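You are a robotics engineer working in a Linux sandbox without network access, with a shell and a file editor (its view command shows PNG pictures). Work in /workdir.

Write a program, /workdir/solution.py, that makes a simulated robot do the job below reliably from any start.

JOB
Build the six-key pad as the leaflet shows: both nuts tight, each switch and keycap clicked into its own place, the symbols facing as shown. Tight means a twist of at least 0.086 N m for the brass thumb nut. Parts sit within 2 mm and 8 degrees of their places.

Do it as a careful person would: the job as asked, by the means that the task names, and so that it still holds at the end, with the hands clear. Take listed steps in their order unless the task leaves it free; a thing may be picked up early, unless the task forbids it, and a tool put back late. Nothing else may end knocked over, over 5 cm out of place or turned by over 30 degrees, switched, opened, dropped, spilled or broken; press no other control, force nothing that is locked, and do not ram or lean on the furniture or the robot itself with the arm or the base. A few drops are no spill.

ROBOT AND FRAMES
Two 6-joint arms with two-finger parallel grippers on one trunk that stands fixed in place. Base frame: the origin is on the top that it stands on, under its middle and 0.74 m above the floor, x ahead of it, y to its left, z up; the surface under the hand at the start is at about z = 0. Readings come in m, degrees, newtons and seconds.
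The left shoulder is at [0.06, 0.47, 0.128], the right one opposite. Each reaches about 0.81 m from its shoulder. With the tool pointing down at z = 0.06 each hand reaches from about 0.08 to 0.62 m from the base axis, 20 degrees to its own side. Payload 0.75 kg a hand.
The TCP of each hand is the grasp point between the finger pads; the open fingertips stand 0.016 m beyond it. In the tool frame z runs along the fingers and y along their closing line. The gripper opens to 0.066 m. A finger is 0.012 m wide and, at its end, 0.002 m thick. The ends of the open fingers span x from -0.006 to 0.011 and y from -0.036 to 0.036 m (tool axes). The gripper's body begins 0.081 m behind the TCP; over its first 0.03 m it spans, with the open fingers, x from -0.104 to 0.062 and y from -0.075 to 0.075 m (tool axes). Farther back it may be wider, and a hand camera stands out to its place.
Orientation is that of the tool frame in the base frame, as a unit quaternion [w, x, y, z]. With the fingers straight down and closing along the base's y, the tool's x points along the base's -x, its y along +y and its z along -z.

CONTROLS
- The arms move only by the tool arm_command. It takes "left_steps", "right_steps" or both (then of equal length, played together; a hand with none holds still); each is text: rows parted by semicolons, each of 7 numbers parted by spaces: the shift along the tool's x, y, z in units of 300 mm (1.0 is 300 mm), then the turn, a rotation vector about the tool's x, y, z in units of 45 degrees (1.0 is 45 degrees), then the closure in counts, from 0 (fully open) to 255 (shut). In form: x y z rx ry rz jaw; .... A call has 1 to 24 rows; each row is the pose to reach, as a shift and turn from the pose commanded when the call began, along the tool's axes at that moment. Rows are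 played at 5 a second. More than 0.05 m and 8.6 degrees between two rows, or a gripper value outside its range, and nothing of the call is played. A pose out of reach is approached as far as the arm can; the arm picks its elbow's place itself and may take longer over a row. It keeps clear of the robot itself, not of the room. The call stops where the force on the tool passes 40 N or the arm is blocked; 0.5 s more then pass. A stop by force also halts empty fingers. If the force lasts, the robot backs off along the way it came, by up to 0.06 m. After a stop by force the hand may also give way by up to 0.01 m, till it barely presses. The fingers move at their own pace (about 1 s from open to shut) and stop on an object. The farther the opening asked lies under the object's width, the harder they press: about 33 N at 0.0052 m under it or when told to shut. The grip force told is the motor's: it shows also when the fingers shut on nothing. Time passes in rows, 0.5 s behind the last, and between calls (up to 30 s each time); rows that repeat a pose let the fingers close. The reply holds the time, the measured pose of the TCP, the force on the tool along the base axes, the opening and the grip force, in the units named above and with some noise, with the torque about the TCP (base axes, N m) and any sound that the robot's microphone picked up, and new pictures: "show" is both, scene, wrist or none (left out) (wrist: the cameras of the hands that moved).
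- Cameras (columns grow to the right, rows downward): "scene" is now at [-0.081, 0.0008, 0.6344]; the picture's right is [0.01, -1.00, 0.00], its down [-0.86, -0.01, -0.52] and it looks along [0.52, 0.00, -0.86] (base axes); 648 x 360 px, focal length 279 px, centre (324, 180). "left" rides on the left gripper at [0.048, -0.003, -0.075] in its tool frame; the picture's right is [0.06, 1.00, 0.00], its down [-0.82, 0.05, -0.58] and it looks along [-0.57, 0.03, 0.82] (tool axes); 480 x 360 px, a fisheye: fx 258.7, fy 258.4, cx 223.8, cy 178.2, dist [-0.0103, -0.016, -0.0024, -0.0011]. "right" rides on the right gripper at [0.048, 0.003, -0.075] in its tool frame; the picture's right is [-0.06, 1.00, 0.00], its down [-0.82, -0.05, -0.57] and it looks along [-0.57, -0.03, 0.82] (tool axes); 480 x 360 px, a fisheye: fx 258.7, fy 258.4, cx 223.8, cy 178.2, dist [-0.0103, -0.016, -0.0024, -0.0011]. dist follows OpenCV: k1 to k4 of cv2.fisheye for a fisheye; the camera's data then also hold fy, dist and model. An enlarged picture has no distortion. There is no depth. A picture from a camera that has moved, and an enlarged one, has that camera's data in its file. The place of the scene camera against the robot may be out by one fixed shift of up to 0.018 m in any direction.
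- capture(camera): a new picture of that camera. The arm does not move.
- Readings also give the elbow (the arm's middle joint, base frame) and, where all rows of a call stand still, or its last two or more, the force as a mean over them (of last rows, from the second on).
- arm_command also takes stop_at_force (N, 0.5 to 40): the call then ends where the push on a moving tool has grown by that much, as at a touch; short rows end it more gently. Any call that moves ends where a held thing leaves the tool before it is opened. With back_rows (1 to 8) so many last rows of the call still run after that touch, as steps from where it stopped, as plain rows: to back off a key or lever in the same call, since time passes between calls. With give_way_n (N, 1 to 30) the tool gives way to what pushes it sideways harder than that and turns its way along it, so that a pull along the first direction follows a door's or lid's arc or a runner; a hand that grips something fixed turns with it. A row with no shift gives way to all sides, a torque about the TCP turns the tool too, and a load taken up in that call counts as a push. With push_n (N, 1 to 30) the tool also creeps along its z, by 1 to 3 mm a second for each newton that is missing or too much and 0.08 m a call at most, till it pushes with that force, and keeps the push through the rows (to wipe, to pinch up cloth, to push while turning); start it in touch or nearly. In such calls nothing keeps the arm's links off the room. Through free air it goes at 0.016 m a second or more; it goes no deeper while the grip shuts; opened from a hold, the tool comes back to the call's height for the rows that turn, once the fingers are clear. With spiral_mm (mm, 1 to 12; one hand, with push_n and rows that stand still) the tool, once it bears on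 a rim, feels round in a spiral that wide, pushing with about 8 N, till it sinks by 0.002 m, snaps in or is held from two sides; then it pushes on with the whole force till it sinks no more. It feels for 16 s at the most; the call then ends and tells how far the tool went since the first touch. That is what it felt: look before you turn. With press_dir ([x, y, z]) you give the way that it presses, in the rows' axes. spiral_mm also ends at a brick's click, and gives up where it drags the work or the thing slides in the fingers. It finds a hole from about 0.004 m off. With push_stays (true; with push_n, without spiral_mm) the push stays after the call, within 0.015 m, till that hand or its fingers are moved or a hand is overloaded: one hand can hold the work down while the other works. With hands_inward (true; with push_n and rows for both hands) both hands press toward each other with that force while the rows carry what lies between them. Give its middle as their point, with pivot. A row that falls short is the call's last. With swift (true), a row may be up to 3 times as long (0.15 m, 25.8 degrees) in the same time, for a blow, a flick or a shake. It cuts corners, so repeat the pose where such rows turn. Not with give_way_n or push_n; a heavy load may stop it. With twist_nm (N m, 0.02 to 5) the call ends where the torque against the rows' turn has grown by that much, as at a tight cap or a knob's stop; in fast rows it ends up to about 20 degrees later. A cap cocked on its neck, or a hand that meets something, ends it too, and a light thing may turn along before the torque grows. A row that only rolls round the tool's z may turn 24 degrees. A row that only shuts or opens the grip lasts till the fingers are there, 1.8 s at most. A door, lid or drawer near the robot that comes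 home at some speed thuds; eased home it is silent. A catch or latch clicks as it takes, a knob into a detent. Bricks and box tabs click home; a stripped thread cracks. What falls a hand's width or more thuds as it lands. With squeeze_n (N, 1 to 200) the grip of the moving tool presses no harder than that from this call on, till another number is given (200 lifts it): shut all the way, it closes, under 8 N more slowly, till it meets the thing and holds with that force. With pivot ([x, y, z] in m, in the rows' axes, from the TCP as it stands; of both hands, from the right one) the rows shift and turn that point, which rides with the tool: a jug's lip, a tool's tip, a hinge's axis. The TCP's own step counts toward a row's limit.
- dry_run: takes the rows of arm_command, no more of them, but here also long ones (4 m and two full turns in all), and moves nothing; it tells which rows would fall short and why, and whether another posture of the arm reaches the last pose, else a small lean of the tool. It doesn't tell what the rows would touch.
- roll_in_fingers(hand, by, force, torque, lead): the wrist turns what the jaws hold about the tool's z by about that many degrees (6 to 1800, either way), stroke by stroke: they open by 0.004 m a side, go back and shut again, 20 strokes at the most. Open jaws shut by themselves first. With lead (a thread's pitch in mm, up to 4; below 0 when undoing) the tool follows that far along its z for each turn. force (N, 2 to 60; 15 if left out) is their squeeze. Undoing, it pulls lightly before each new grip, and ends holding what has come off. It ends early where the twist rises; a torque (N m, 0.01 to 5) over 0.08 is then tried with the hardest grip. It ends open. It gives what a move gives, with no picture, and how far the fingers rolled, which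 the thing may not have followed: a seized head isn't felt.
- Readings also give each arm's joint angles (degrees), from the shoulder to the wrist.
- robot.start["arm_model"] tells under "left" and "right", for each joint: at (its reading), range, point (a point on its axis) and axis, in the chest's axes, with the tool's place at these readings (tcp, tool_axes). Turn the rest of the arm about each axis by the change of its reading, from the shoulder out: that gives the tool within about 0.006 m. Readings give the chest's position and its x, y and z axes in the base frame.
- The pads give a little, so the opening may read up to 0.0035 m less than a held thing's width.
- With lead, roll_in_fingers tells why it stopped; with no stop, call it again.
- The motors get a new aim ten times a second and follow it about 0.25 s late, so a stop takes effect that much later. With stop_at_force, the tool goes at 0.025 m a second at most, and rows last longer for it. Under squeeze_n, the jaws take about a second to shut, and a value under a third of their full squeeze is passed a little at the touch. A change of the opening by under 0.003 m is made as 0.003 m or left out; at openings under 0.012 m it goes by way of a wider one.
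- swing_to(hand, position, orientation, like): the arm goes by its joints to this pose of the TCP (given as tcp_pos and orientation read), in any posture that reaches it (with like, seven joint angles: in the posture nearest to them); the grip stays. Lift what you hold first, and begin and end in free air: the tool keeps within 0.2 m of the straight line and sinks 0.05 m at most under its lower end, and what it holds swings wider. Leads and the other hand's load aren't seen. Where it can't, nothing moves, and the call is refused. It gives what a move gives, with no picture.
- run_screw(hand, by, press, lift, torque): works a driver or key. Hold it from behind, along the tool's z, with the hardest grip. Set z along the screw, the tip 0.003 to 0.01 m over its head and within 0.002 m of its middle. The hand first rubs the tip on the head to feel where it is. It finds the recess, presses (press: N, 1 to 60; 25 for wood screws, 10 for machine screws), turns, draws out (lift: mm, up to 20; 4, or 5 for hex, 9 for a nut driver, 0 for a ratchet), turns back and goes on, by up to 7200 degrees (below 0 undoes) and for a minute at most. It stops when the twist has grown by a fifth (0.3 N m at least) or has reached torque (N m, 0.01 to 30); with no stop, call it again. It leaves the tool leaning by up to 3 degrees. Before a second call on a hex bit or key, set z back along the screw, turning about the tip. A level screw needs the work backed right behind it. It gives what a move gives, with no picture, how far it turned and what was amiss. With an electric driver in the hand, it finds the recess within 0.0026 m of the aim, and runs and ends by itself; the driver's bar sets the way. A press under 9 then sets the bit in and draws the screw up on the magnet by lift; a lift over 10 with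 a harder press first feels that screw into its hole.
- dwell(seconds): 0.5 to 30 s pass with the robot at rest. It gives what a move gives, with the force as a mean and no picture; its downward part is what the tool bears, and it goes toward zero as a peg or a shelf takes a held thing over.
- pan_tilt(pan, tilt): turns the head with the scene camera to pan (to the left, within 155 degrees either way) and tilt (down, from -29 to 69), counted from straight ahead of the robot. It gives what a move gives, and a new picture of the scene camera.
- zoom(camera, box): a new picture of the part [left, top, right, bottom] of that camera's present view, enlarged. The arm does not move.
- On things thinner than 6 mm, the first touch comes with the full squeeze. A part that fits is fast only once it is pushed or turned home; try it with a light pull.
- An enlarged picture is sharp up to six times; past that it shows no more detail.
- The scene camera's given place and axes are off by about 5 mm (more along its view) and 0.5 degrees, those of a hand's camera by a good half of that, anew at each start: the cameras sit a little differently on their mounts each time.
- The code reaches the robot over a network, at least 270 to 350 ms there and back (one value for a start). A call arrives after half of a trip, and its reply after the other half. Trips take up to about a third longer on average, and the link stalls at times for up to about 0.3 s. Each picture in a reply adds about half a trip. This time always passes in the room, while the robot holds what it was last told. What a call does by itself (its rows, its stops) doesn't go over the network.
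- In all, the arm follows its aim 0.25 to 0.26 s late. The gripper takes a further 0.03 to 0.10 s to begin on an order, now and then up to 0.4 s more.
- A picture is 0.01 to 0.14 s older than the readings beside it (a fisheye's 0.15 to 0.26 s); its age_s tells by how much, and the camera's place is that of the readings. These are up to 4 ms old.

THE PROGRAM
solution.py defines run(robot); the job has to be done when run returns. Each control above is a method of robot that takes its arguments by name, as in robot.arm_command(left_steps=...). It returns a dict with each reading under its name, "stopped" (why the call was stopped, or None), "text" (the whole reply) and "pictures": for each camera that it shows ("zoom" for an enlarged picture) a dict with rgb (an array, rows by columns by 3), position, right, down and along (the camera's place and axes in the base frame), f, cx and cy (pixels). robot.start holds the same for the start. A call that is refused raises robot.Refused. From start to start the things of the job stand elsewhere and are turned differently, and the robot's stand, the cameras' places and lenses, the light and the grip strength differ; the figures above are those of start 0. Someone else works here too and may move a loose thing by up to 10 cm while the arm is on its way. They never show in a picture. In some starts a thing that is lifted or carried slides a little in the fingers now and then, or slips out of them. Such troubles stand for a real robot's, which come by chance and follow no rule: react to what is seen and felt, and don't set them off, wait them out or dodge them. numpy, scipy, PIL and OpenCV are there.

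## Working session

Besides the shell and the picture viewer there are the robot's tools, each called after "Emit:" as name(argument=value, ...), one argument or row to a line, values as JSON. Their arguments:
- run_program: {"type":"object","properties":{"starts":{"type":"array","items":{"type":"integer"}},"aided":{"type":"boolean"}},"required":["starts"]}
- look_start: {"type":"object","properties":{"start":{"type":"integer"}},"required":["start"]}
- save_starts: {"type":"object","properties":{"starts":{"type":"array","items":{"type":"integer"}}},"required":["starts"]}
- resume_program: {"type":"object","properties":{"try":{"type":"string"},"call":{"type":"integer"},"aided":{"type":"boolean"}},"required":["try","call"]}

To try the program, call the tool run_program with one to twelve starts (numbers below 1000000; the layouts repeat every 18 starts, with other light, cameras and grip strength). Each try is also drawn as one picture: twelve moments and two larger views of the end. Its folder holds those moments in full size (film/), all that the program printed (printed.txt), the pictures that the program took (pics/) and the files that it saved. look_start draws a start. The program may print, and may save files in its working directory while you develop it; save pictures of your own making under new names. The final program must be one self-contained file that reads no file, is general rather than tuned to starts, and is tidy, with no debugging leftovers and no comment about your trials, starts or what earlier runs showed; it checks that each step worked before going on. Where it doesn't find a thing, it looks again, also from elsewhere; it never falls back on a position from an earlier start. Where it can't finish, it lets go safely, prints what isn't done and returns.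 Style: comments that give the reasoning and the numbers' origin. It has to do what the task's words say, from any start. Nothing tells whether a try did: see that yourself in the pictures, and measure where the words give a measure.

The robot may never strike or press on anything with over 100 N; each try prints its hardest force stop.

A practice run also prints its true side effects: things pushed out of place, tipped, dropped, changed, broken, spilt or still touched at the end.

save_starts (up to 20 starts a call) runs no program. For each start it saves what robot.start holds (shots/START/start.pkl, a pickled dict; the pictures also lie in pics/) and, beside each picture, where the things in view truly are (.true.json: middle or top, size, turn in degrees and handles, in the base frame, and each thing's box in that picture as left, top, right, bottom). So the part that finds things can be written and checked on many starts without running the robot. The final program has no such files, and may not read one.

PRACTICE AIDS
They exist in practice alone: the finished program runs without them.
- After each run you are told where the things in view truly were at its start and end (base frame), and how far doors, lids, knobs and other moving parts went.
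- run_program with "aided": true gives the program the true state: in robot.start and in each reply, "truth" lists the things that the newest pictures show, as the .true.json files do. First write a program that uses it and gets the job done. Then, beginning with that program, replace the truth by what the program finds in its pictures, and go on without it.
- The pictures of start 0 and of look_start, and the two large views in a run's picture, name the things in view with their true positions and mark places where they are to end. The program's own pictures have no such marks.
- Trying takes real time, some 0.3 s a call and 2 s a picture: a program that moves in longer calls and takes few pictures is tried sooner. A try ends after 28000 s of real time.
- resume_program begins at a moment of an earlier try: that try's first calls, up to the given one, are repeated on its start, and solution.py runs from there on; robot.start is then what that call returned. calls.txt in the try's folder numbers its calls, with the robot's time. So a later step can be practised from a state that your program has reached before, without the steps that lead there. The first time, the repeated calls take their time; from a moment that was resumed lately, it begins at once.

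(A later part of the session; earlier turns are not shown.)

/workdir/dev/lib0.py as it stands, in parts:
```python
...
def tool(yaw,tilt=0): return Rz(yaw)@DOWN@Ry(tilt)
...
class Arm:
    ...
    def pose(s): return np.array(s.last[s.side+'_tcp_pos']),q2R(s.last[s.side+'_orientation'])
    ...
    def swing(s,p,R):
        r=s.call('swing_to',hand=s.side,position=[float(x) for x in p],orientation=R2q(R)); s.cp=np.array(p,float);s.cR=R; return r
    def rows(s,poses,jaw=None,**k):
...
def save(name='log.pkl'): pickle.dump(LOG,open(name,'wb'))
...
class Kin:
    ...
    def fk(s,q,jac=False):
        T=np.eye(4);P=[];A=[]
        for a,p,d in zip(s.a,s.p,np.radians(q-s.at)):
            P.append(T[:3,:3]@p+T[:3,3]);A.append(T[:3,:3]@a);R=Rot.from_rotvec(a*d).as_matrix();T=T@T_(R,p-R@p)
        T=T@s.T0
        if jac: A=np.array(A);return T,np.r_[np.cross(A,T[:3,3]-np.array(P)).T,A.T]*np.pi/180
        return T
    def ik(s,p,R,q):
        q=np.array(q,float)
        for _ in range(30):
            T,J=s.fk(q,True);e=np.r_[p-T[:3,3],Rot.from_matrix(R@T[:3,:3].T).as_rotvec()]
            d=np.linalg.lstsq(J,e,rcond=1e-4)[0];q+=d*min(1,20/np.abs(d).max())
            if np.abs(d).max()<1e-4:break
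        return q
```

```bash
cd /workdir
cat > solution.py <<'EOF'
import sys,time; sys.path.insert(0,'/workdir/dev')
from lib0 import *
np.set_printoptions(precision=2)
def run(robot):
    t0=time.time(); rng=np.random.default_rng(0)
    R=Arm(robot,'right');K=Kin(robot.start,'right')
    robot.swing_to(hand='left',position=[0.3,0.45,0.25],orientation=[0,0,1,0])
    def Q(): return np.array(R.last['right_joint angles'])[[0,1,3,4,5,6]]
    def pr(q): T=K.fk(q); return T[:3,3],T[:3,:3]
    P0=np.array([0.25,-0.05,0.10]); R.swing(P0+[0,0,0.03],tool(20))
    q=K.ik(P0,tool(20),Q())
    out=[]
    for j in (4,3,0,5,2,1):
        d=np.array([1,1,-1.5,1.5,1.5,1.5]); R.rows([pr(q+d*(-1)**(i//2)*(1-(i//2)/8)) for i in range(18)])
        m0,R0=R.pose(); Q0=Q(); J=K.fk(Q0,True)[1]; row=[];oth=[]
        st=0.15 if j==1 else 0.08
        seq=list(range(1,17))+list(range(14,-5,-2))
        for k in seq:
            e=np.eye(6)[j]*k*st
            R.rows([pr(q+e)]); m,Rm=R.pose()
            x=(Q()-Q0)[j] if j==5 else J[:3,j]@(m-m0)/(J[:3,j]@J[:3,j])
            row.append('%.2f:%.2f'%(k*st,x)); oth.append(Q()-Q0)
        print('joint',j,'start off',Q0-q,' '.join(row)); print('   others range',np.ptp(oth,axis=0))
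    print(time.time()-t0)
    save()
EOF
```

```text
(no output)
```

Emit:
run_program(
  starts=[0,1],
)

```text
start 0: the program ran to its end; ended at 192 s after 164 calls; force stops 0; side effects: none; picture: runs/010_start0/film.png
truly, at the start (base frame, m): keypad base middle [0.255, 0.117, 0.016], turned -2.0 degrees; keypad circuit board middle [0.367, 0.305, 0.016], turned -90.0 degrees; switch plate middle [0.341, -0.168, 0.017], turned -98.0 degrees; brass thumb nut middle [0.205, -0.152, 0.006], turned -167.0 degrees; brass thumb nut middle [0.115, 0.179, 0.006], turned -179.0 degrees; red key switch middle [0.386, 0.179, 0.008], turned -36.0 degrees; yellow key switch middle [0.187, 0.365, 0.008], turned -5.0 degrees; blue key switch middle [0.472, 0.347, 0.008], turned -100.0 degrees; brown key switch middle [0.275, -0.035, 0.008], turned 92.0 degrees; green key switch middle [0.24, 0.401, 0.008], turned -135.0 degrees; purple key switch middle [-0.005, 0.238, 0.008], turned 104.0 degrees; white keycap middle [0.186, -0.079, 0.006], turned 136.0 degrees; teal keycap middle [0.405, 0.011, 0.006], turned -164.0 degrees; grey keycap middle [0.414, -0.266, 0.006], turned 2.0 degrees; orange keycap middle [0.419, 0.049, 0.006], turned -13.0 degrees; black keycap middle [0.402, -0.055, 0.006], turned -96.0 degrees
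truly, at the end (base frame, m): keypad base middle [0.255, 0.117, 0.016], turned -2.0 degrees; keypad circuit board middle [0.367, 0.305, 0.016], turned -90.0 degrees; switch plate middle [0.341, -0.168, 0.017], turned -98.0 degrees; brass thumb nut middle [0.205, -0.152, 0.006], turned -167.0 degrees; brass thumb nut middle [0.115, 0.179, 0.006], turned -179.0 degrees; red key switch middle [0.386, 0.179, 0.008], turned -36.0 degrees; yellow key switch middle [0.187, 0.365, 0.008], turned -5.0 degrees; blue key switch middle [0.472, 0.347, 0.008], turned -100.0 degrees; brown key switch middle [0.275, -0.035, 0.008], turned 92.0 degrees; green key switch middle [0.24, 0.401, 0.008], turned -135.0 degrees; purple key switch middle [-0.005, 0.238, 0.008], turned 104.0 degrees; white keycap middle [0.186, -0.079, 0.006], turned 136.0 degrees; teal keycap middle [0.405, 0.011, 0.006], turned -164.0 degrees; grey keycap middle [0.414, -0.266, 0.006], turned 2.0 degrees; orange keycap middle [0.419, 0.049, 0.006], turned -13.0 degrees; black keycap middle [0.402, -0.055, 0.006], turned -96.0 degrees
joint 4 start off [-0.07  0.83  0.68 -0.23 -0.16 -0.21] 0.08:-0.03 0.16:-0.00 0.24:0.35 0.32:0.29 0.40:0.26 0.48:0.42 0.56:0.42 0.64:0.38 0.72:0.38 0.80:0.46 0.88:0.46 0.96:0.46 1.04:0.65 1.12:0.65 1.20:0.69 1.28:1.42 1.12:1.43 0.96:1.13 0.80:1.03 0.64:0.99 0.48:0.85 0.32:0.21 0.16:0.21 0.00:-0.09 -0.16:-0.09 -0.32:-0.32
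   others range [0.  0.  0.4 0.3 1.5 0.1]
joint 3 start off [ 0.13  1.03  0.28 -0.03  0.04 -0.01] 0.08:-0.01 0.16:-0.02 0.24:-0.02 0.32:0.30 0.40:0.20 0.48:0.17 0.56:0.23 0.64:0.23 0.72:0.26 0.80:0.26 0.88:0.81 0.96:0.78 1.04:0.79 1.12:0.79 1.20:0.79 1.28:0.82 1.12:0.83 0.96:0.83 0.80:0.79 0.64:0.41 0.48:0.37 0.32:0.37 0.16:0.34 0.00:-0.03 -0.16:-0.07 -0.32:-0.44
   others range [0.1 0.1 0.1 1.2 0.2 0.3]
joint 0 start off [ 0.03  1.13  0.08 -0.13  0.44  0.19] 0.08:0.00 0.16:0.00 0.24:0.01 0.32:0.15 0.40:0.24 0.48:0.34 0.56:0.39 0.64:0.48 0.72:0.49 0.80:0.62 0.88:0.63 0.96:0.72 1.04:0.75 1.12:0.95 1.20:0.95 1.28:0.95 1.12:0.97 0.96:0.98 0.80:0.98 0.64:0.81 0.48:0.67 0.32:0.47 0.16:0.34 0.00:0.16 -0.16:0.03 -0.32:-0.10
   others range [1.1 0.2 0.6 0.1 0.5 0.4]
joint 5 start off [ 0.13  0.83  0.58 -0.13  0.04 -0.01] 0.08:-0.10 0.16:0.10 0.24:0.10 0.32:0.10 0.40:0.10 0.48:0.20 0.56:0.20 0.64:0.40 0.72:0.60 0.80:0.60 0.88:0.60 0.96:0.90 1.04:0.90 1.12:0.90 1.20:0.90 1.28:1.00 1.12:1.10 0.96:1.10 0.80:1.10 0.64:1.10 0.48:0.60 0.32:0.50 0.16:0.50 0.00:0.10 -0.16:0.10 -0.32:0.10
   others range [0.1 0.  0.2 0.1 0.3 1.2]
joint 2 start off [-0.07  0.83  0.48 -0.13  0.24 -0.11] 0.08:0.06 0.16:0.06 0.24:0.32 0.32:0.33 0.40:0.33 0.48:0.52 0.56:0.55 0.64:0.56 0.72:0.75 0.80:0.75 0.88:0.76 0.96:0.95 1.04:0.95 1.12:1.15 1.20:1.16 1.28:1.29 1.12:1.31 0.96:1.27 0.80:1.04 0.64:0.84 0.48:0.81 0.32:0.62 0.16:0.59 0.00:0.37 -0.16:0.13 -0.32:-0.01
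   others range [0.1 0.1 1.4 0.2 0.5 0. ]
joint 1 start off [ 0.03  0.93  0.58 -0.23  0.44 -0.11] 0.15:-0.03 0.30:-0.02 0.45:0.08 0.60:0.14 0.75:0.14 0.90:0.15 1.05:0.16 1.20:0.29 1.35:0.31 1.50:0.85 1.65:0.85 1.80:0.90 1.95:1.06 2.10:1.40 2.25:1.57 2.40:1.58 2.10:1.59 1.80:1.58 1.50:1.58 1.20:1.56 0.90:1.51 0.60:1.45 0.30:1.11 0.00:0.61 -0.30:0.59 -0.60:0.28
   others range [0.1 1.4 0.4 0.3 0.5 0.2]
132.75342965126038

start 1: the program ran to its end; ended at 191 s after 164 calls; force stops 0; side effects: none; picture: runs/010_start1/film.png
truly, at the start (base frame, m): keypad base middle [0.311, 0.003, 0.016], turned -94.0 degrees; keypad circuit board middle [0.383, 0.235, 0.016], turned -97.0 degrees; switch plate middle [0.358, -0.255, 0.017], turned -90.0 degrees; brass thumb nut middle [0.112, -0.05, 0.006], turned -175.0 degrees; brass thumb nut middle [0.175, -0.257, 0.006], turned 85.0 degrees; red key switch middle [0.397, 0.003, 0.008], turned -158.0 degrees; yellow key switch middle [0.126, 0.226, 0.008], turned -118.0 degrees; blue key switch middle [0.127, 0.34, 0.008], turned 106.0 degrees; brown key switch middle [0.083, 0.28, 0.008], turned -15.0 degrees; green key switch middle [0.164, 0.153, 0.008], turned -76.0 degrees; purple key switch middle [0.204, -0.137, 0.008], turned 96.0 degrees; white keycap middle [0.186, 0.02, 0.006], turned -123.0 degrees; teal keycap middle [0.268, -0.28, 0.006], turned 120.0 degrees; grey keycap middle [0.388, -0.083, 0.006], turned -154.0 degrees; orange keycap middle [0.4, -0.123, 0.006], turned 174.0 degrees; black keycap middle [0.28, -0.208, 0.006], turned -99.0 degrees
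truly, at the end (base frame, m): keypad base middle [0.311, 0.003, 0.016], turned -94.0 degrees; keypad circuit board middle [0.383, 0.235, 0.016], turned -97.0 degrees; switch plate middle [0.358, -0.255, 0.017], turned -90.0 degrees; brass thumb nut middle [0.112, -0.05, 0.006], turned -175.0 degrees; brass thumb nut middle [0.175, -0.257, 0.006], turned 85.0 degrees; red key switch middle [0.397, 0.003, 0.008], turned -158.0 degrees; yellow key switch middle [0.126, 0.226, 0.008], turned -118.0 degrees; blue key switch middle [0.127, 0.34, 0.008], turned 106.0 degrees; brown key switch middle [0.083, 0.28, 0.008], turned -15.0 degrees; green key switch middle [0.164, 0.153, 0.008], turned -76.0 degrees; purple key switch middle [0.204, -0.137, 0.008], turned 96.0 degrees; white keycap middle [0.186, 0.02, 0.006], turned -123.0 degrees; teal keycap middle [0.268, -0.28, 0.006], turned 120.0 degrees; grey keycap middle [0.388, -0.083, 0.006], turned -154.0 degrees; orange keycap middle [0.4, -0.123, 0.006], turned 174.0 degrees; black keycap middle [0.28, -0.208, 0.006], turned -99.0 degrees
joint 4 start off [-0.05  0.98  0.15  0.07  0.24 -0.2 ] 0.08:0.01 0.16:0.06 0.24:0.47 0.32:0.46 0.40:0.48 0.48:0.80 0.56:0.78 0.64:0.77 0.72:0.74 0.80:0.77 0.88:0.91 0.96:0.93 1.04:0.93 1.12:1.33 1.20:1.31 1.28:1.27 1.12:1.27 0.96:1.24 0.80:1.22 0.64:0.88 0.48:0.75 0.32:0.75 0.16:0.34 0.00:0.34 -0.16:0.30 -0.32:-0.17
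   others range [0.  0.1 0.5 0.1 1.4 0.1]
joint 3 start off [ 0.05  1.08  0.35 -0.13  0.14 -0.1 ] 0.08:0.00 0.16:0.00 0.24:0.00 0.32:-0.00 0.40:0.44 0.48:0.44 0.56:0.44 0.64:0.71 0.72:1.17 0.80:1.17 0.88:1.16 0.96:1.17 1.04:1.17 1.12:1.20 1.20:1.50 1.28:1.50 1.12:1.50 0.96:1.40 0.80:1.38 0.64:1.33 0.48:0.81 0.32:0.79 0.16:0.54 0.00:0.49 -0.16:0.38 -0.32:0.38
   others range [0.1 0.1 0.4 1.2 0.4 0.2]
joint 0 start off [ 0.15  1.48  0.35 -0.13  0.14  0.2 ] 0.08:0.01 0.16:0.01 0.24:0.00 0.32:0.10 0.40:0.17 0.48:0.27 0.56:0.34 0.64:0.39 0.72:0.44 0.80:0.54 0.88:0.57 0.96:0.68 1.04:0.80 1.12:0.91 1.20:0.91 1.28:1.05 1.12:1.07 0.96:1.07 0.80:0.83 0.64:0.80 0.48:0.58 0.32:0.44 0.16:0.16 0.00:0.02 -0.16:-0.10 -0.32:-0.26
   others range [1.4 0.4 0.2 0.3 0.3 0.3]
joint 5 start off [ 0.05  0.98  0.35 -0.23  0.24 -0.1 ] 0.08:0.00 0.16:0.30 0.24:0.30 0.32:0.30 0.40:0.30 0.48:0.30 0.56:0.30 0.64:0.60 0.72:0.60 0.80:0.60 0.88:0.80 0.96:0.80 1.04:0.80 1.12:0.80 1.20:0.80 1.28:1.30 1.12:1.30 0.96:1.30 0.80:1.30 0.64:0.90 0.48:0.90 0.32:0.90 0.16:0.60 0.00:0.60 -0.16:-0.10 -0.32:-0.10
   others range [0.1 0.1 0.3 0.4 0.5 1.4]
joint 2 start off [-0.05  0.88  0.65 -0.03  0.24 -0.2 ] 0.08:-0.03 0.16:-0.05 0.24:-0.06 0.32:-0.06 0.40:0.00 0.48:0.01 0.56:0.04 0.64:0.18 0.72:0.22 0.80:0.27 0.88:0.38 0.96:0.66 1.04:0.71 1.12:0.79 1.20:0.89 1.28:0.97 1.12:0.98 0.96:0.99 0.80:0.77 0.64:0.66 0.48:0.63 0.32:0.29 0.16:0.22 0.00:0.10 -0.16:-0.17 -0.32:-0.24
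   others range [0.  0.1 1.3 0.1 0.4 0.4]
joint 1 start off [ 0.15  0.98  0.65 -0.03  0.24  0.3 ] 0.15:-0.01 0.30:-0.03 0.45:-0.03 0.60:-0.01 0.75:0.04 0.90:0.05 1.05:0.16 1.20:0.39 1.35:0.42 1.50:0.88 1.65:0.94 1.80:0.96 1.95:1.01 2.10:1.09 2.25:1.40 2.40:1.43 2.10:1.55 1.80:1.55 1.50:1.54 1.20:1.53 0.90:1.54 0.60:1.21 0.30:1.15 0.00:0.94 -0.30:0.68 -0.60:-0.01
   others range [0.1 1.5 0.3 0.2 0.6 0.2]
130.63274264335632
```

```bash
cd /workdir; for d in $(ls -d runs/* | tail -2); do ls -l --time-style=full-iso $d/solution.py $d/printed.txt | cut -c30-; done;  cat $(ls -d runs/* | tail -2 | head -1)/printed.txt | sed 's/  */ /g'
```

```text
 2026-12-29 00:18:17.014076232 +0000 runs/010_start0/printed.txt
 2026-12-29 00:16:03.257748608 +0000 runs/010_start0/solution.py
 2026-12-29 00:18:14.894076142 +0000 runs/010_start1/printed.txt
 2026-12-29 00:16:03.257748608 +0000 runs/010_start1/solution.py
joint 4 start off [-0.07 0.83 0.68 -0.23 -0.16 -0.21] 0.08:-0.03 0.16:-0.00 0.24:0.35 0.32:0.29 0.40:0.26 0.48:0.42 0.56:0.42 0.64:0.38 0.72:0.38 0.80:0.46 0.88:0.46 0.96:0.46 1.04:0.65 1.12:0.65 1.20:0.69 1.28:1.42 1.12:1.43 0.96:1.13 0.80:1.03 0.64:0.99 0.48:0.85 0.32:0.21 0.16:0.21 0.00:-0.09 -0.16:-0.09 -0.32:-0.32
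 others range [0. 0. 0.4 0.3 1.5 0.1]
joint 3 start off [ 0.13 1.03 0.28 -0.03 0.04 -0.01] 0.08:-0.01 0.16:-0.02 0.24:-0.02 0.32:0.30 0.40:0.20 0.48:0.17 0.56:0.23 0.64:0.23 0.72:0.26 0.80:0.26 0.88:0.81 0.96:0.78 1.04:0.79 1.12:0.79 1.20:0.79 1.28:0.82 1.12:0.83 0.96:0.83 0.80:0.79 0.64:0.41 0.48:0.37 0.32:0.37 0.16:0.34 0.00:-0.03 -0.16:-0.07 -0.32:-0.44
 others range [0.1 0.1 0.1 1.2 0.2 0.3]
joint 0 start off [ 0.03 1.13 0.08 -0.13 0.44 0.19] 0.08:0.00 0.16:0.00 0.24:0.01 0.32:0.15 0.40:0.24 0.48:0.34 0.56:0.39 0.64:0.48 0.72:0.49 0.80:0.62 0.88:0.63 0.96:0.72 1.04:0.75 1.12:0.95 1.20:0.95 1.28:0.95 1.12:0.97 0.96:0.98 0.80:0.98 0.64:0.81 0.48:0.67 0.32:0.47 0.16:0.34 0.00:0.16 -0.16:0.03 -0.32:-0.10
 others range [1.1 0.2 0.6 0.1 0.5 0.4]
joint 5 start off [ 0.13 0.83 0.58 -0.13 0.04 -0.01] 0.08:-0.10 0.16:0.10 0.24:0.10 0.32:0.10 0.40:0.10 0.48:0.20 0.56:0.20 0.64:0.40 0.72:0.60 0.80:0.60 0.88:0.60 0.96:0.90 1.04:0.90 1.12:0.90 1.20:0.90 1.28:1.00 1.12:1.10 0.96:1.10 0.80:1.10 0.64:1.10 0.48:0.60 0.32:0.50 0.16:0.50 0.00:0.10 -0.16:0.10 -0.32:0.10
 others range [0.1 0. 0.2 0.1 0.3 1.2]
joint 2 start off [-0.07 0.83 0.48 -0.13 0.24 -0.11] 0.08:0.06 0.16:0.06 0.24:0.32 0.32:0.33 0.40:0.33 0.48:0.52 0.56:0.55 0.64:0.56 0.72:0.75 0.80:0.75 0.88:0.76 0.96:0.95 1.04:0.95 1.12:1.15 1.20:1.16 1.28:1.29 1.12:1.31 0.96:1.27 0.80:1.04 0.64:0.84 0.48:0.81 0.32:0.62 0.16:0.59 0.00:0.37 -0.16:0.13 -0.32:-0.01
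 others range [0.1 0.1 1.4 0.2 0.5 0. ]
joint 1 start off [ 0.03 0.93 0.58 -0.23 0.44 -0.11] 0.15:-0.03 0.30:-0.02 0.45:0.08 0.60:0.14 0.75:0.14 0.90:0.15 1.05:0.16 1.20:0.29 1.35:0.31 1.50:0.85 1.65:0.85 1.80:0.90 1.95:1.06 2.10:1.40 2.25:1.57 2.40:1.58 2.10:1.59 1.80:1.58 1.50:1.58 1.20:1.56 0.90:1.51 0.60:1.45 0.30:1.11 0.00:0.61 -0.30:0.59 -0.60:0.28
 others range [0.1 1.4 0.4 0.3 0.5 0.2]
132.75342965126038
```

```bash
cd /workdir; ls; ls dev runs; cat dev/lib0.py
```

```text
dev
mont.py
pics
runs
shots
solution.py
start0
dev:
__pycache__
a1.py
a2.py
a3.py
a4.py
a5.py
a6.py
a7.py
lib0.py
vis0.py

runs:
002_start0
003_start0
004_start0
005_start0
006_start2
008_start0
009_start0
010_start0
010_start1
import numpy as np, pickle, cv2
from scipy.spatial.transform import Rotation as Rot
np.set_printoptions(precision=4,suppress=True,linewidth=200)
def q2R(q): return Rot.from_quat([q[1],q[2],q[3],q[0]]).as_matrix()
def R2q(R):
    q=Rot.from_matrix(R).as_quat(); return [float(q[3]),float(q[0]),float(q[1]),float(q[2])]
def Rz(d): return Rot.from_euler('z',d,degrees=True).as_matrix()
def Ry(d): return Rot.from_euler('y',d,degrees=True).as_matrix()
def Rx(d): return Rot.from_euler('x',d,degrees=True).as_matrix()
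DOWN=np.diag([-1.,1,-1])
def tool(yaw,tilt=0): return Rz(yaw)@DOWN@Ry(tilt)
LOG=[]
class Arm:
    def __init__(s,robot,side):
        s.r=robot;s.side=side;s.last=robot.start;s.jaw=0
        s.cp,s.cR=s.pose()
    def pose(s): return np.array(s.last[s.side+'_tcp_pos']),q2R(s.last[s.side+'_orientation'])
    def call(s,name,**k):
        r=getattr(s.r,name)(**k); LOG.append((name,k,r))
        if s.side+'_tcp_pos' in r: s.last=r
        return r
    def swing(s,p,R):
        r=s.call('swing_to',hand=s.side,position=[float(x) for x in p],orientation=R2q(R)); s.cp=np.array(p,float);s.cR=R; return r
    def rows(s,poses,jaw=None,**k):
        if jaw is not None: s.jaw=jaw
        rows=[]
        for p,R in poses:
            d=s.cR.T@(np.array(p)-s.cp)/0.3; w=Rot.from_matrix(s.cR.T@R).as_rotvec(degrees=True)/45
            rows.append(' '.join('%.6f'%x for x in [*d,*w])+' %d'%s.jaw)
        r=s.call('arm_command',**{s.side+'_steps':';'.join(rows)},**k)
        s.cp,s.cR=np.array(poses[-1][0],float),poses[-1][1]
        if r['stopped']: print('STOP',r['stopped']); s.cp,s.cR=s.pose()
        return r
    def go(s,p,R=None,jaw=None,step=0.03,hold=0,**k):
        R=s.cR if R is None else R; p=np.array(p,float)
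        w=Rot.from_matrix(s.cR.T@R).as_rotvec()
        n=int(max(1,np.ceil(np.linalg.norm(p-s.cp)/step),np.ceil(np.degrees(np.linalg.norm(w))/8)))
        poses=[(s.cp+(p-s.cp)*i/n,s.cR@Rot.from_rotvec(w*i/n).as_matrix()) for i in range(1,n+1)]+[(p,R)]*hold
        while poses:
            r=s.rows(poses[:24],jaw,**k); poses=poses[24:]
            if r['stopped']: break
        return r
    def cap(s): return s.call('capture',camera=s.side)['pictures'][s.side]
    def zoom(s,box):
        box=np.clip(box,0,[480,360,480,360]); return s.call('zoom',camera=s.side,box=[float(x) for x in box])['pictures']['zoom']
def proj(pic,P):
    P=np.atleast_2d(P)-pic['position']
    c=np.stack([P@pic['right'],P@pic['down'],P@pic['along']],1)
    if 'dist' in pic:
        r=np.hypot(c[:,0],c[:,1]); th=np.arctan2(r,c[:,2]); k=pic['dist']
        td=th*(1+k[0]*th**2+k[1]*th**4+k[2]*th**6+k[3]*th**8)
        return np.stack([pic['cx']+pic['f']*td*c[:,0]/r,pic['cy']+pic['fy']*td*c[:,1]/r],1)
    return np.stack([pic['cx']+pic['f']*c[:,0]/c[:,2],pic['cy']+pic['f']*c[:,1]/c[:,2]],1)
def save(name='log.pkl'): pickle.dump(LOG,open(name,'wb'))
def T_(R=None,p=None):
    T=np.eye(4)
    if R is not None: T[:3,:3]=R
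    if p is not None: T[:3,3]=p
    return T
class Kin:
    def __init__(s,start,side):
        m=start['arm_model'][side]; k=[0,1,3,4,5,6]; o=np.array(start['chest position'])
        s.at=np.array(m['at'])[k];s.p=np.array(m['point'])[k]+o;s.a=np.array(m['axis'])[k];s.a/=np.linalg.norm(s.a,axis=1)[:,None]
        u,_,v=np.linalg.svd(np.array(m['tool_axes']).T); s.T0=T_(u@v,np.array(m['tcp'])+o)
    def fk(s,q,jac=False):
        T=np.eye(4);P=[];A=[]
        for a,p,d in zip(s.a,s.p,np.radians(q-s.at)):
            P.append(T[:3,:3]@p+T[:3,3]);A.append(T[:3,:3]@a);R=Rot.from_rotvec(a*d).as_matrix();T=T@T_(R,p-R@p)
        T=T@s.T0
        if jac: A=np.array(A);return T,np.r_[np.cross(A,T[:3,3]-np.array(P)).T,A.T]*np.pi/180
        return T
    def ik(s,p,R,q):
        q=np.array(q,float)
        for _ in range(30):
            T,J=s.fk(q,True);e=np.r_[p-T[:3,3],Rot.from_matrix(R@T[:3,:3].T).as_rotvec()]
            d=np.linalg.lstsq(J,e,rcond=1e-4)[0];q+=d*min(1,20/np.abs(d).max())
            if np.abs(d).max()<1e-4:break
        return q
```

```bash
cd /workdir; cat dev/vis0.py; cat shots/0/*.true.json | head -150; ls shots/0 shots/0/pics
```

```text
import numpy as np, cv2, pickle
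from scipy.spatial import ConvexHull
from scipy.spatial.transform import Rotation as Rot
from scipy.optimize import least_squares
np.set_printoptions(precision=3,suppress=True,linewidth=200)
MM=1e-3
def T_(R=None,p=None):
    T=np.eye(4)
    if R is not None: T[:3,:3]=R
    if p is not None: T[:3,3]=p
    return T
def inv(T): return T_(T[:3,:3].T,-T[:3,:3].T@T[:3,3])
def app(T,P): return np.asarray(P)@T[:3,:3].T+T[:3,3]
def rot(axis,d): return Rot.from_euler(axis,d,degrees=True).as_matrix()
def exp(x): return T_(Rot.from_rotvec(x[3:]).as_matrix(),x[:3])
def log(T): return np.r_[T[:3,3],Rot.from_matrix(T[:3,:3]).as_rotvec()]
def show(T): x=log(T); return np.r_[x[:3]*1000,np.degrees(x[3:])]
def q2R(q): return Rot.from_quat([q[1],q[2],q[3],q[0]]).as_matrix()
class Pic:
    def __init__(s,d):
        s.d=d; s.rgb=d['rgb']; R=np.stack([d['right'],d['down'],d['along']],1); u,_,v=np.linalg.svd(R)
        s.T=T_(u@v,d['position']); s.f=d['f'];s.fy=d.get('fy',s.f);s.c=np.array([d['cx'],d['cy']])-0.5;s.k=d.get('dist')
        s.h,s.w=s.rgb.shape[:2]; s.img=cv2.GaussianBlur(np.sqrt(s.rgb.astype(np.float32)+8)*8,(0,0),1.0)
    def px(s,C):
        if s.k is None: return C[:,:2]/C[:,2:]*s.f+s.c
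        r=np.hypot(C[:,0],C[:,1])+1e-12; th=np.arctan2(r,C[:,2]);k=s.k
        td=th*(1+k[0]*th**2+k[1]*th**4+k[2]*th**6+k[3]*th**8)
        return C[:,:2]*(td/r)[:,None]*[s.f,s.fy]+s.c
    def ray(s,uv):
        m=(np.atleast_2d(uv)-s.c)/[s.f,s.fy]
        if s.k is None: v=np.c_[m,np.ones(len(m))]; return v/np.linalg.norm(v,axis=1)[:,None]
        td=np.linalg.norm(m,axis=1)+1e-12;th=td.copy();k=s.k
        for _ in range(6): th=td/(1+k[0]*th**2+k[1]*th**4+k[2]*th**6+k[3]*th**8)
        return np.c_[m*(np.sin(th)/td)[:,None],np.cos(th)]
def rect(w,d,z,x=0,y=0): return np.array([[x+w/2,y+d/2,z],[x-w/2,y+d/2,z],[x-w/2,y-d/2,z],[x+w/2,y-d/2,z]])
def ring(r,z,x=0,y=0,n=24,ph=0):
    a=np.arange(n)*2*np.pi/n+np.radians(ph); return np.c_[x+r*np.cos(a),y+r*np.sin(a),np.full(n,z)]
class Shape:
    """mm in, m out"""
    def __init__(s): s.e=[];s.solids=[]
    def line(s,a,b,n1=None,n2=None): s.e.append(np.r_[np.array(a)*MM,np.array(b)*MM,np.zeros(3) if n1 is None else n1,np.zeros(3) if n2 is None else n2]); return s
    def loop(s,P):
        for a,b in zip(P,np.roll(P,-1,0)): s.line(a,b)
        return s
    def solid(s,P):
        s.solids.append(np.unique(ConvexHull(np.array(P)*MM).equations.round(7),axis=0)); return s
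    def loft(s,lo,hi,smooth=False,bottom=True,top=True):
        s.solid(np.r_[lo,hi])
        if bottom: s.loop(lo)
        if top: s.loop(hi)
        n=np.cross(np.roll(lo,-1,0)-lo,hi-lo); n/=np.linalg.norm(n,axis=1)[:,None]
        for i in range(len(lo)):
            if smooth: s.line(lo[i],hi[i],n[i-1],n[i])
            else: s.line(lo[i],hi[i])
        return s
    @property
    def E(s): return np.array(s.e)
def hidden(P,eye,solids,margin=-0.06e-3):
    out=np.zeros(len(P),bool); D=eye-P
    for eq in solids:
        a=P@eq[:,:3].T+eq[:,3]-margin; b=D@eq[:,:3].T
        b=np.where(np.abs(b)<1e-12,1e-12,b); t=-a/b
        t0=np.where(b<0,t,-np.inf).max(1).clip(0); t1=np.where(b>0,t,np.inf).min(1).clip(None,1)
        out|=t0<t1
    return out
def samples(pic,sh,C,step=5):
    """C: model->camera. returns edge idx, t"""
    E=sh.E; eye=inv(C)[:3,3]
    v=eye-E[:,:3]; ok=(np.abs(E[:,6:9]).sum(1)==0)|((E[:,6:9]*v).sum(1)*(E[:,9:12]*v).sum(1)<0)
    A=app(C,E[:,:3]);B=app(C,E[:,3:6])
    L=np.linalg.norm(pic.px(A)-pic.px(B),axis=1).clip(0,2000)
    n=np.where(ok&(L>1),np.maximum(1,np.round(L/step)),0).astype(int)
    idx=np.repeat(np.arange(len(E)),n); t=np.concatenate([(np.arange(k)+.5)/k for k in n if k])
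    P=E[idx,:3]+(E[idx,3:6]-E[idx,:3])*t[:,None]
    X=app(C,P);uv=pic.px(X)
    k=~hidden(P,eye,sh.solids)&(X[:,2]>0.01)&(uv[:,0]>3)&(uv[:,1]>3)&(uv[:,0]<pic.w-4)&(uv[:,1]<pic.h-4)
    return idx[k],t[k]
def points(sh,idx,t):
    E=sh.E; d=E[idx,3:6]-E[idx,:3]; return E[idx,:3]+d*t[:,None], d/np.linalg.norm(d,axis=1)[:,None]
def search(pic,P,D,C,r):
    X=app(C,P);uv=pic.px(X);tg=pic.px(app(C,P+D*1e-4))-uv;tg/=np.linalg.norm(tg,axis=1)[:,None]+1e-12
    n=np.c_[-tg[:,1],tg[:,0]]; o=np.arange(-r-1,r+1.01,0.5)
    pr=0
    for a in (-1.5,0,1.5):
        q=(uv[:,None]+n[:,None]*o[None,:,None]+tg[:,None]*a).astype(np.float32)
        pr=pr+cv2.remap(pic.img,q[...,0],q[...,1],cv2.INTER_LINEAR,borderMode=cv2.BORDER_REPLICATE)/3
    g=np.linalg.norm(pr[:,2:]-pr[:,:-2],axis=2); o=o[1:-1]
    m=g[:,1:-1]; pk=(m>=g[:,:-2])&(m>=g[:,2:])
    sc=np.where(pk,m/(m+3)*np.exp(-0.5*(o[1:-1]/(0.8*r))**2),0)
    j=sc.argmax(1)+1; i=np.arange(len(P))
    a,b,c=g[i,j-1],g[i,j],g[i,j+1]; off=o[j]+0.5*np.clip(0.5*(a-c)/np.minimum(a-2*b+c,-1e-6),-1,1)
    w=np.where(sc.max(1)>0,(b/(b+2))**2*(b>0.8),0)
    return uv,n,off,w
def fit(pic,sh,C,radii=(12,8,5,3,2),prior=(0.02,0.02,0.02,.2,.2,.2),mask=None):
    C0=C.copy()
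    for r in radii:
        idx,t=samples(pic,sh,C); P,D=points(sh,idx,t)
        uv,n,off,w=search(pic,P,D,C,r); tgt=uv+n*off[:,None]
        if mask is not None: w=w*mask(uv)
        for it in range(5):
            u=pic.px(app(C,P)); res=((tgt-u)*n).sum(1)
            J=np.stack([((pic.px(app(C@exp(np.eye(6)[k]*1e-6),P))-u)*n).sum(1)/1e-6 for k in range(6)],1)
            ww=w/(1+(res/(r*(0.5 if it<2 else 0.2)))**2)
            L=np.diag(1/np.array(prior)**2)*10
            C=C@exp(np.linalg.solve(J.T@(J*ww[:,None])+L,J.T@(res*ww)-L@log(inv(C0)@C)))
    return C,dict(idx=idx,t=t,tgt=tgt,n=n,w=w,res=res,q=float(np.mean((np.abs(res)<1)&(w>0.15))))
def draw(pic,sh,C,img=None,col=(255,0,255),k=1):
    img=cv2.resize(pic.rgb,None,fx=k,fy=k,interpolation=cv2.INTER_CUBIC) if img is None else img
    idx,t=samples(pic,sh,C,3); P,_=points(sh,idx,t)
    for u in (pic.px(app(C,P))+.5)*k-.5: cv2.circle(img,(int(round(u[0]*16)),int(round(u[1]*16))),6,col,-1,cv2.LINE_AA,4)
    return img
def bundle(views,make,par,free,rounds=(4,3,2),mask=None):
    """views: list of [pic,C]; refines par[free] and the poses"""
    for r in rounds:
        sh=make(**par); obs=[]
        for v in views:
            v[1],o=fit(v[0],sh,v[1],radii=(r,r),mask=mask); obs.append(o)
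        def f(x):
            p=dict(par);p.update(zip(free,x[:len(free)]));s=make(**p);out=[]
            for i,(v,o) in enumerate(zip(views,obs)):
                P,_=points(s,o['idx'],o['t']);C=v[1]@exp(x[len(free)+6*i:][:6]*1e-3)
                out.append(((o['tgt']-v[0].px(app(C,P)))*o['n']).sum(1)*np.sqrt(o['w']))
            return np.concatenate(out+[(x[:len(free)]-[par[k] for k in free])*0.5])
        x=least_squares(f,np.r_[[par[k] for k in free],np.zeros(6*len(views))],loss='cauchy',f_scale=r*0.25,max_nfev=12,diff_step=None).x
        par=dict(par);par.update(zip(free,x[:len(free)]))
        for i,v in enumerate(views): v[1]=v[1]@exp(x[len(free)+6*i:][:6]*1e-3)
    print({k:round(float(par[k]),2) for k in free},[round(o['q'],2) for o in obs])
    return par
def zooms(run):
    L=pickle.load(open(f'/workdir/runs/{run}/log.pkl','rb')); out=[];last=None
    for n,k,r in L:
        if 'left_tcp_pos' in r: last=r
        if n=='zoom': p=Pic(r['pictures']['zoom']);p.last=last;p.side=k['camera'];out.append(p)
    return out
def grid(imgs,out,cols=3):
    h=max(i.shape[0] for i in imgs);w=max(i.shape[1] for i in imgs);M=np.zeros((h*((len(imgs)+cols-1)//cols),w*cols,3),np.uint8)
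    for k,i in enumerate(imgs): M[k//cols*h:k//cols*h+i.shape[0],k%cols*w:k%cols*w+i.shape[1]]=i
    cv2.imwrite(out,M[...,::-1])
def coarse(pic,sh,C,reach,blur=1.5):
    """best image shift of the model's edges, up to reach px"""
    k=max(1,int(reach/20)); im=cv2.GaussianBlur(pic.img,(0,0),blur*k*0.7)
    gx=cv2.Sobel(im,-1,1,0)/8*k;gy=cv2.Sobel(im,-1,0,1)/8*k
    idx,t=samples(pic,sh,C,6); P,D=points(sh,idx,t)
    X=app(C,P);uv=pic.px(X);tg=pic.px(app(C,P+D*1e-4))-uv;tg/=np.linalg.norm(tg,axis=1)[:,None]+1e-12
    o=np.arange(-reach,reach+1,k);S=np.zeros((len(o),len(o)))
    for u,n in zip(uv,np.c_[-tg[:,1],tg[:,0]]):
        xs=np.clip(np.round(u[0]+o).astype(int),0,pic.w-1);ys=np.clip(np.round(u[1]+o).astype(int),0,pic.h-1)
        g=np.linalg.norm(gx[np.ix_(ys,xs)]*n[0]+gy[np.ix_(ys,xs)]*n[1],axis=2); S+=g/(g+2)
    j,i=np.unravel_index(S.argmax(),S.shape); c=X.mean(0); v=pic.ray(pic.px(c[None])+[o[i],o[j]])[0]
    a=np.cross(c/np.linalg.norm(c),v)
    return T_(Rot.from_rotvec(a).as_matrix())@C
import json
from PIL import Image
def load(run,name):
    d=json.load(open(f'/workdir/runs/{run}/pics/{name}.json')); d={k:(np.array(v) if isinstance(v,list) else v) for k,v in d.items()}
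    d['rgb']=np.array(Image.open(f'/workdir/runs/{run}/pics/{name}.png').convert('RGB')); return Pic(d)
shots/0:
pics
start.pkl

shots/0/pics:
000_left.json
000_left.png
000_left.true.json
000_right.json
000_right.png
000_right.true.json
000_scene.json
000_scene.png
000_scene.true.jsoncat: 'shots/0/*.true.json': No such file or directory
```

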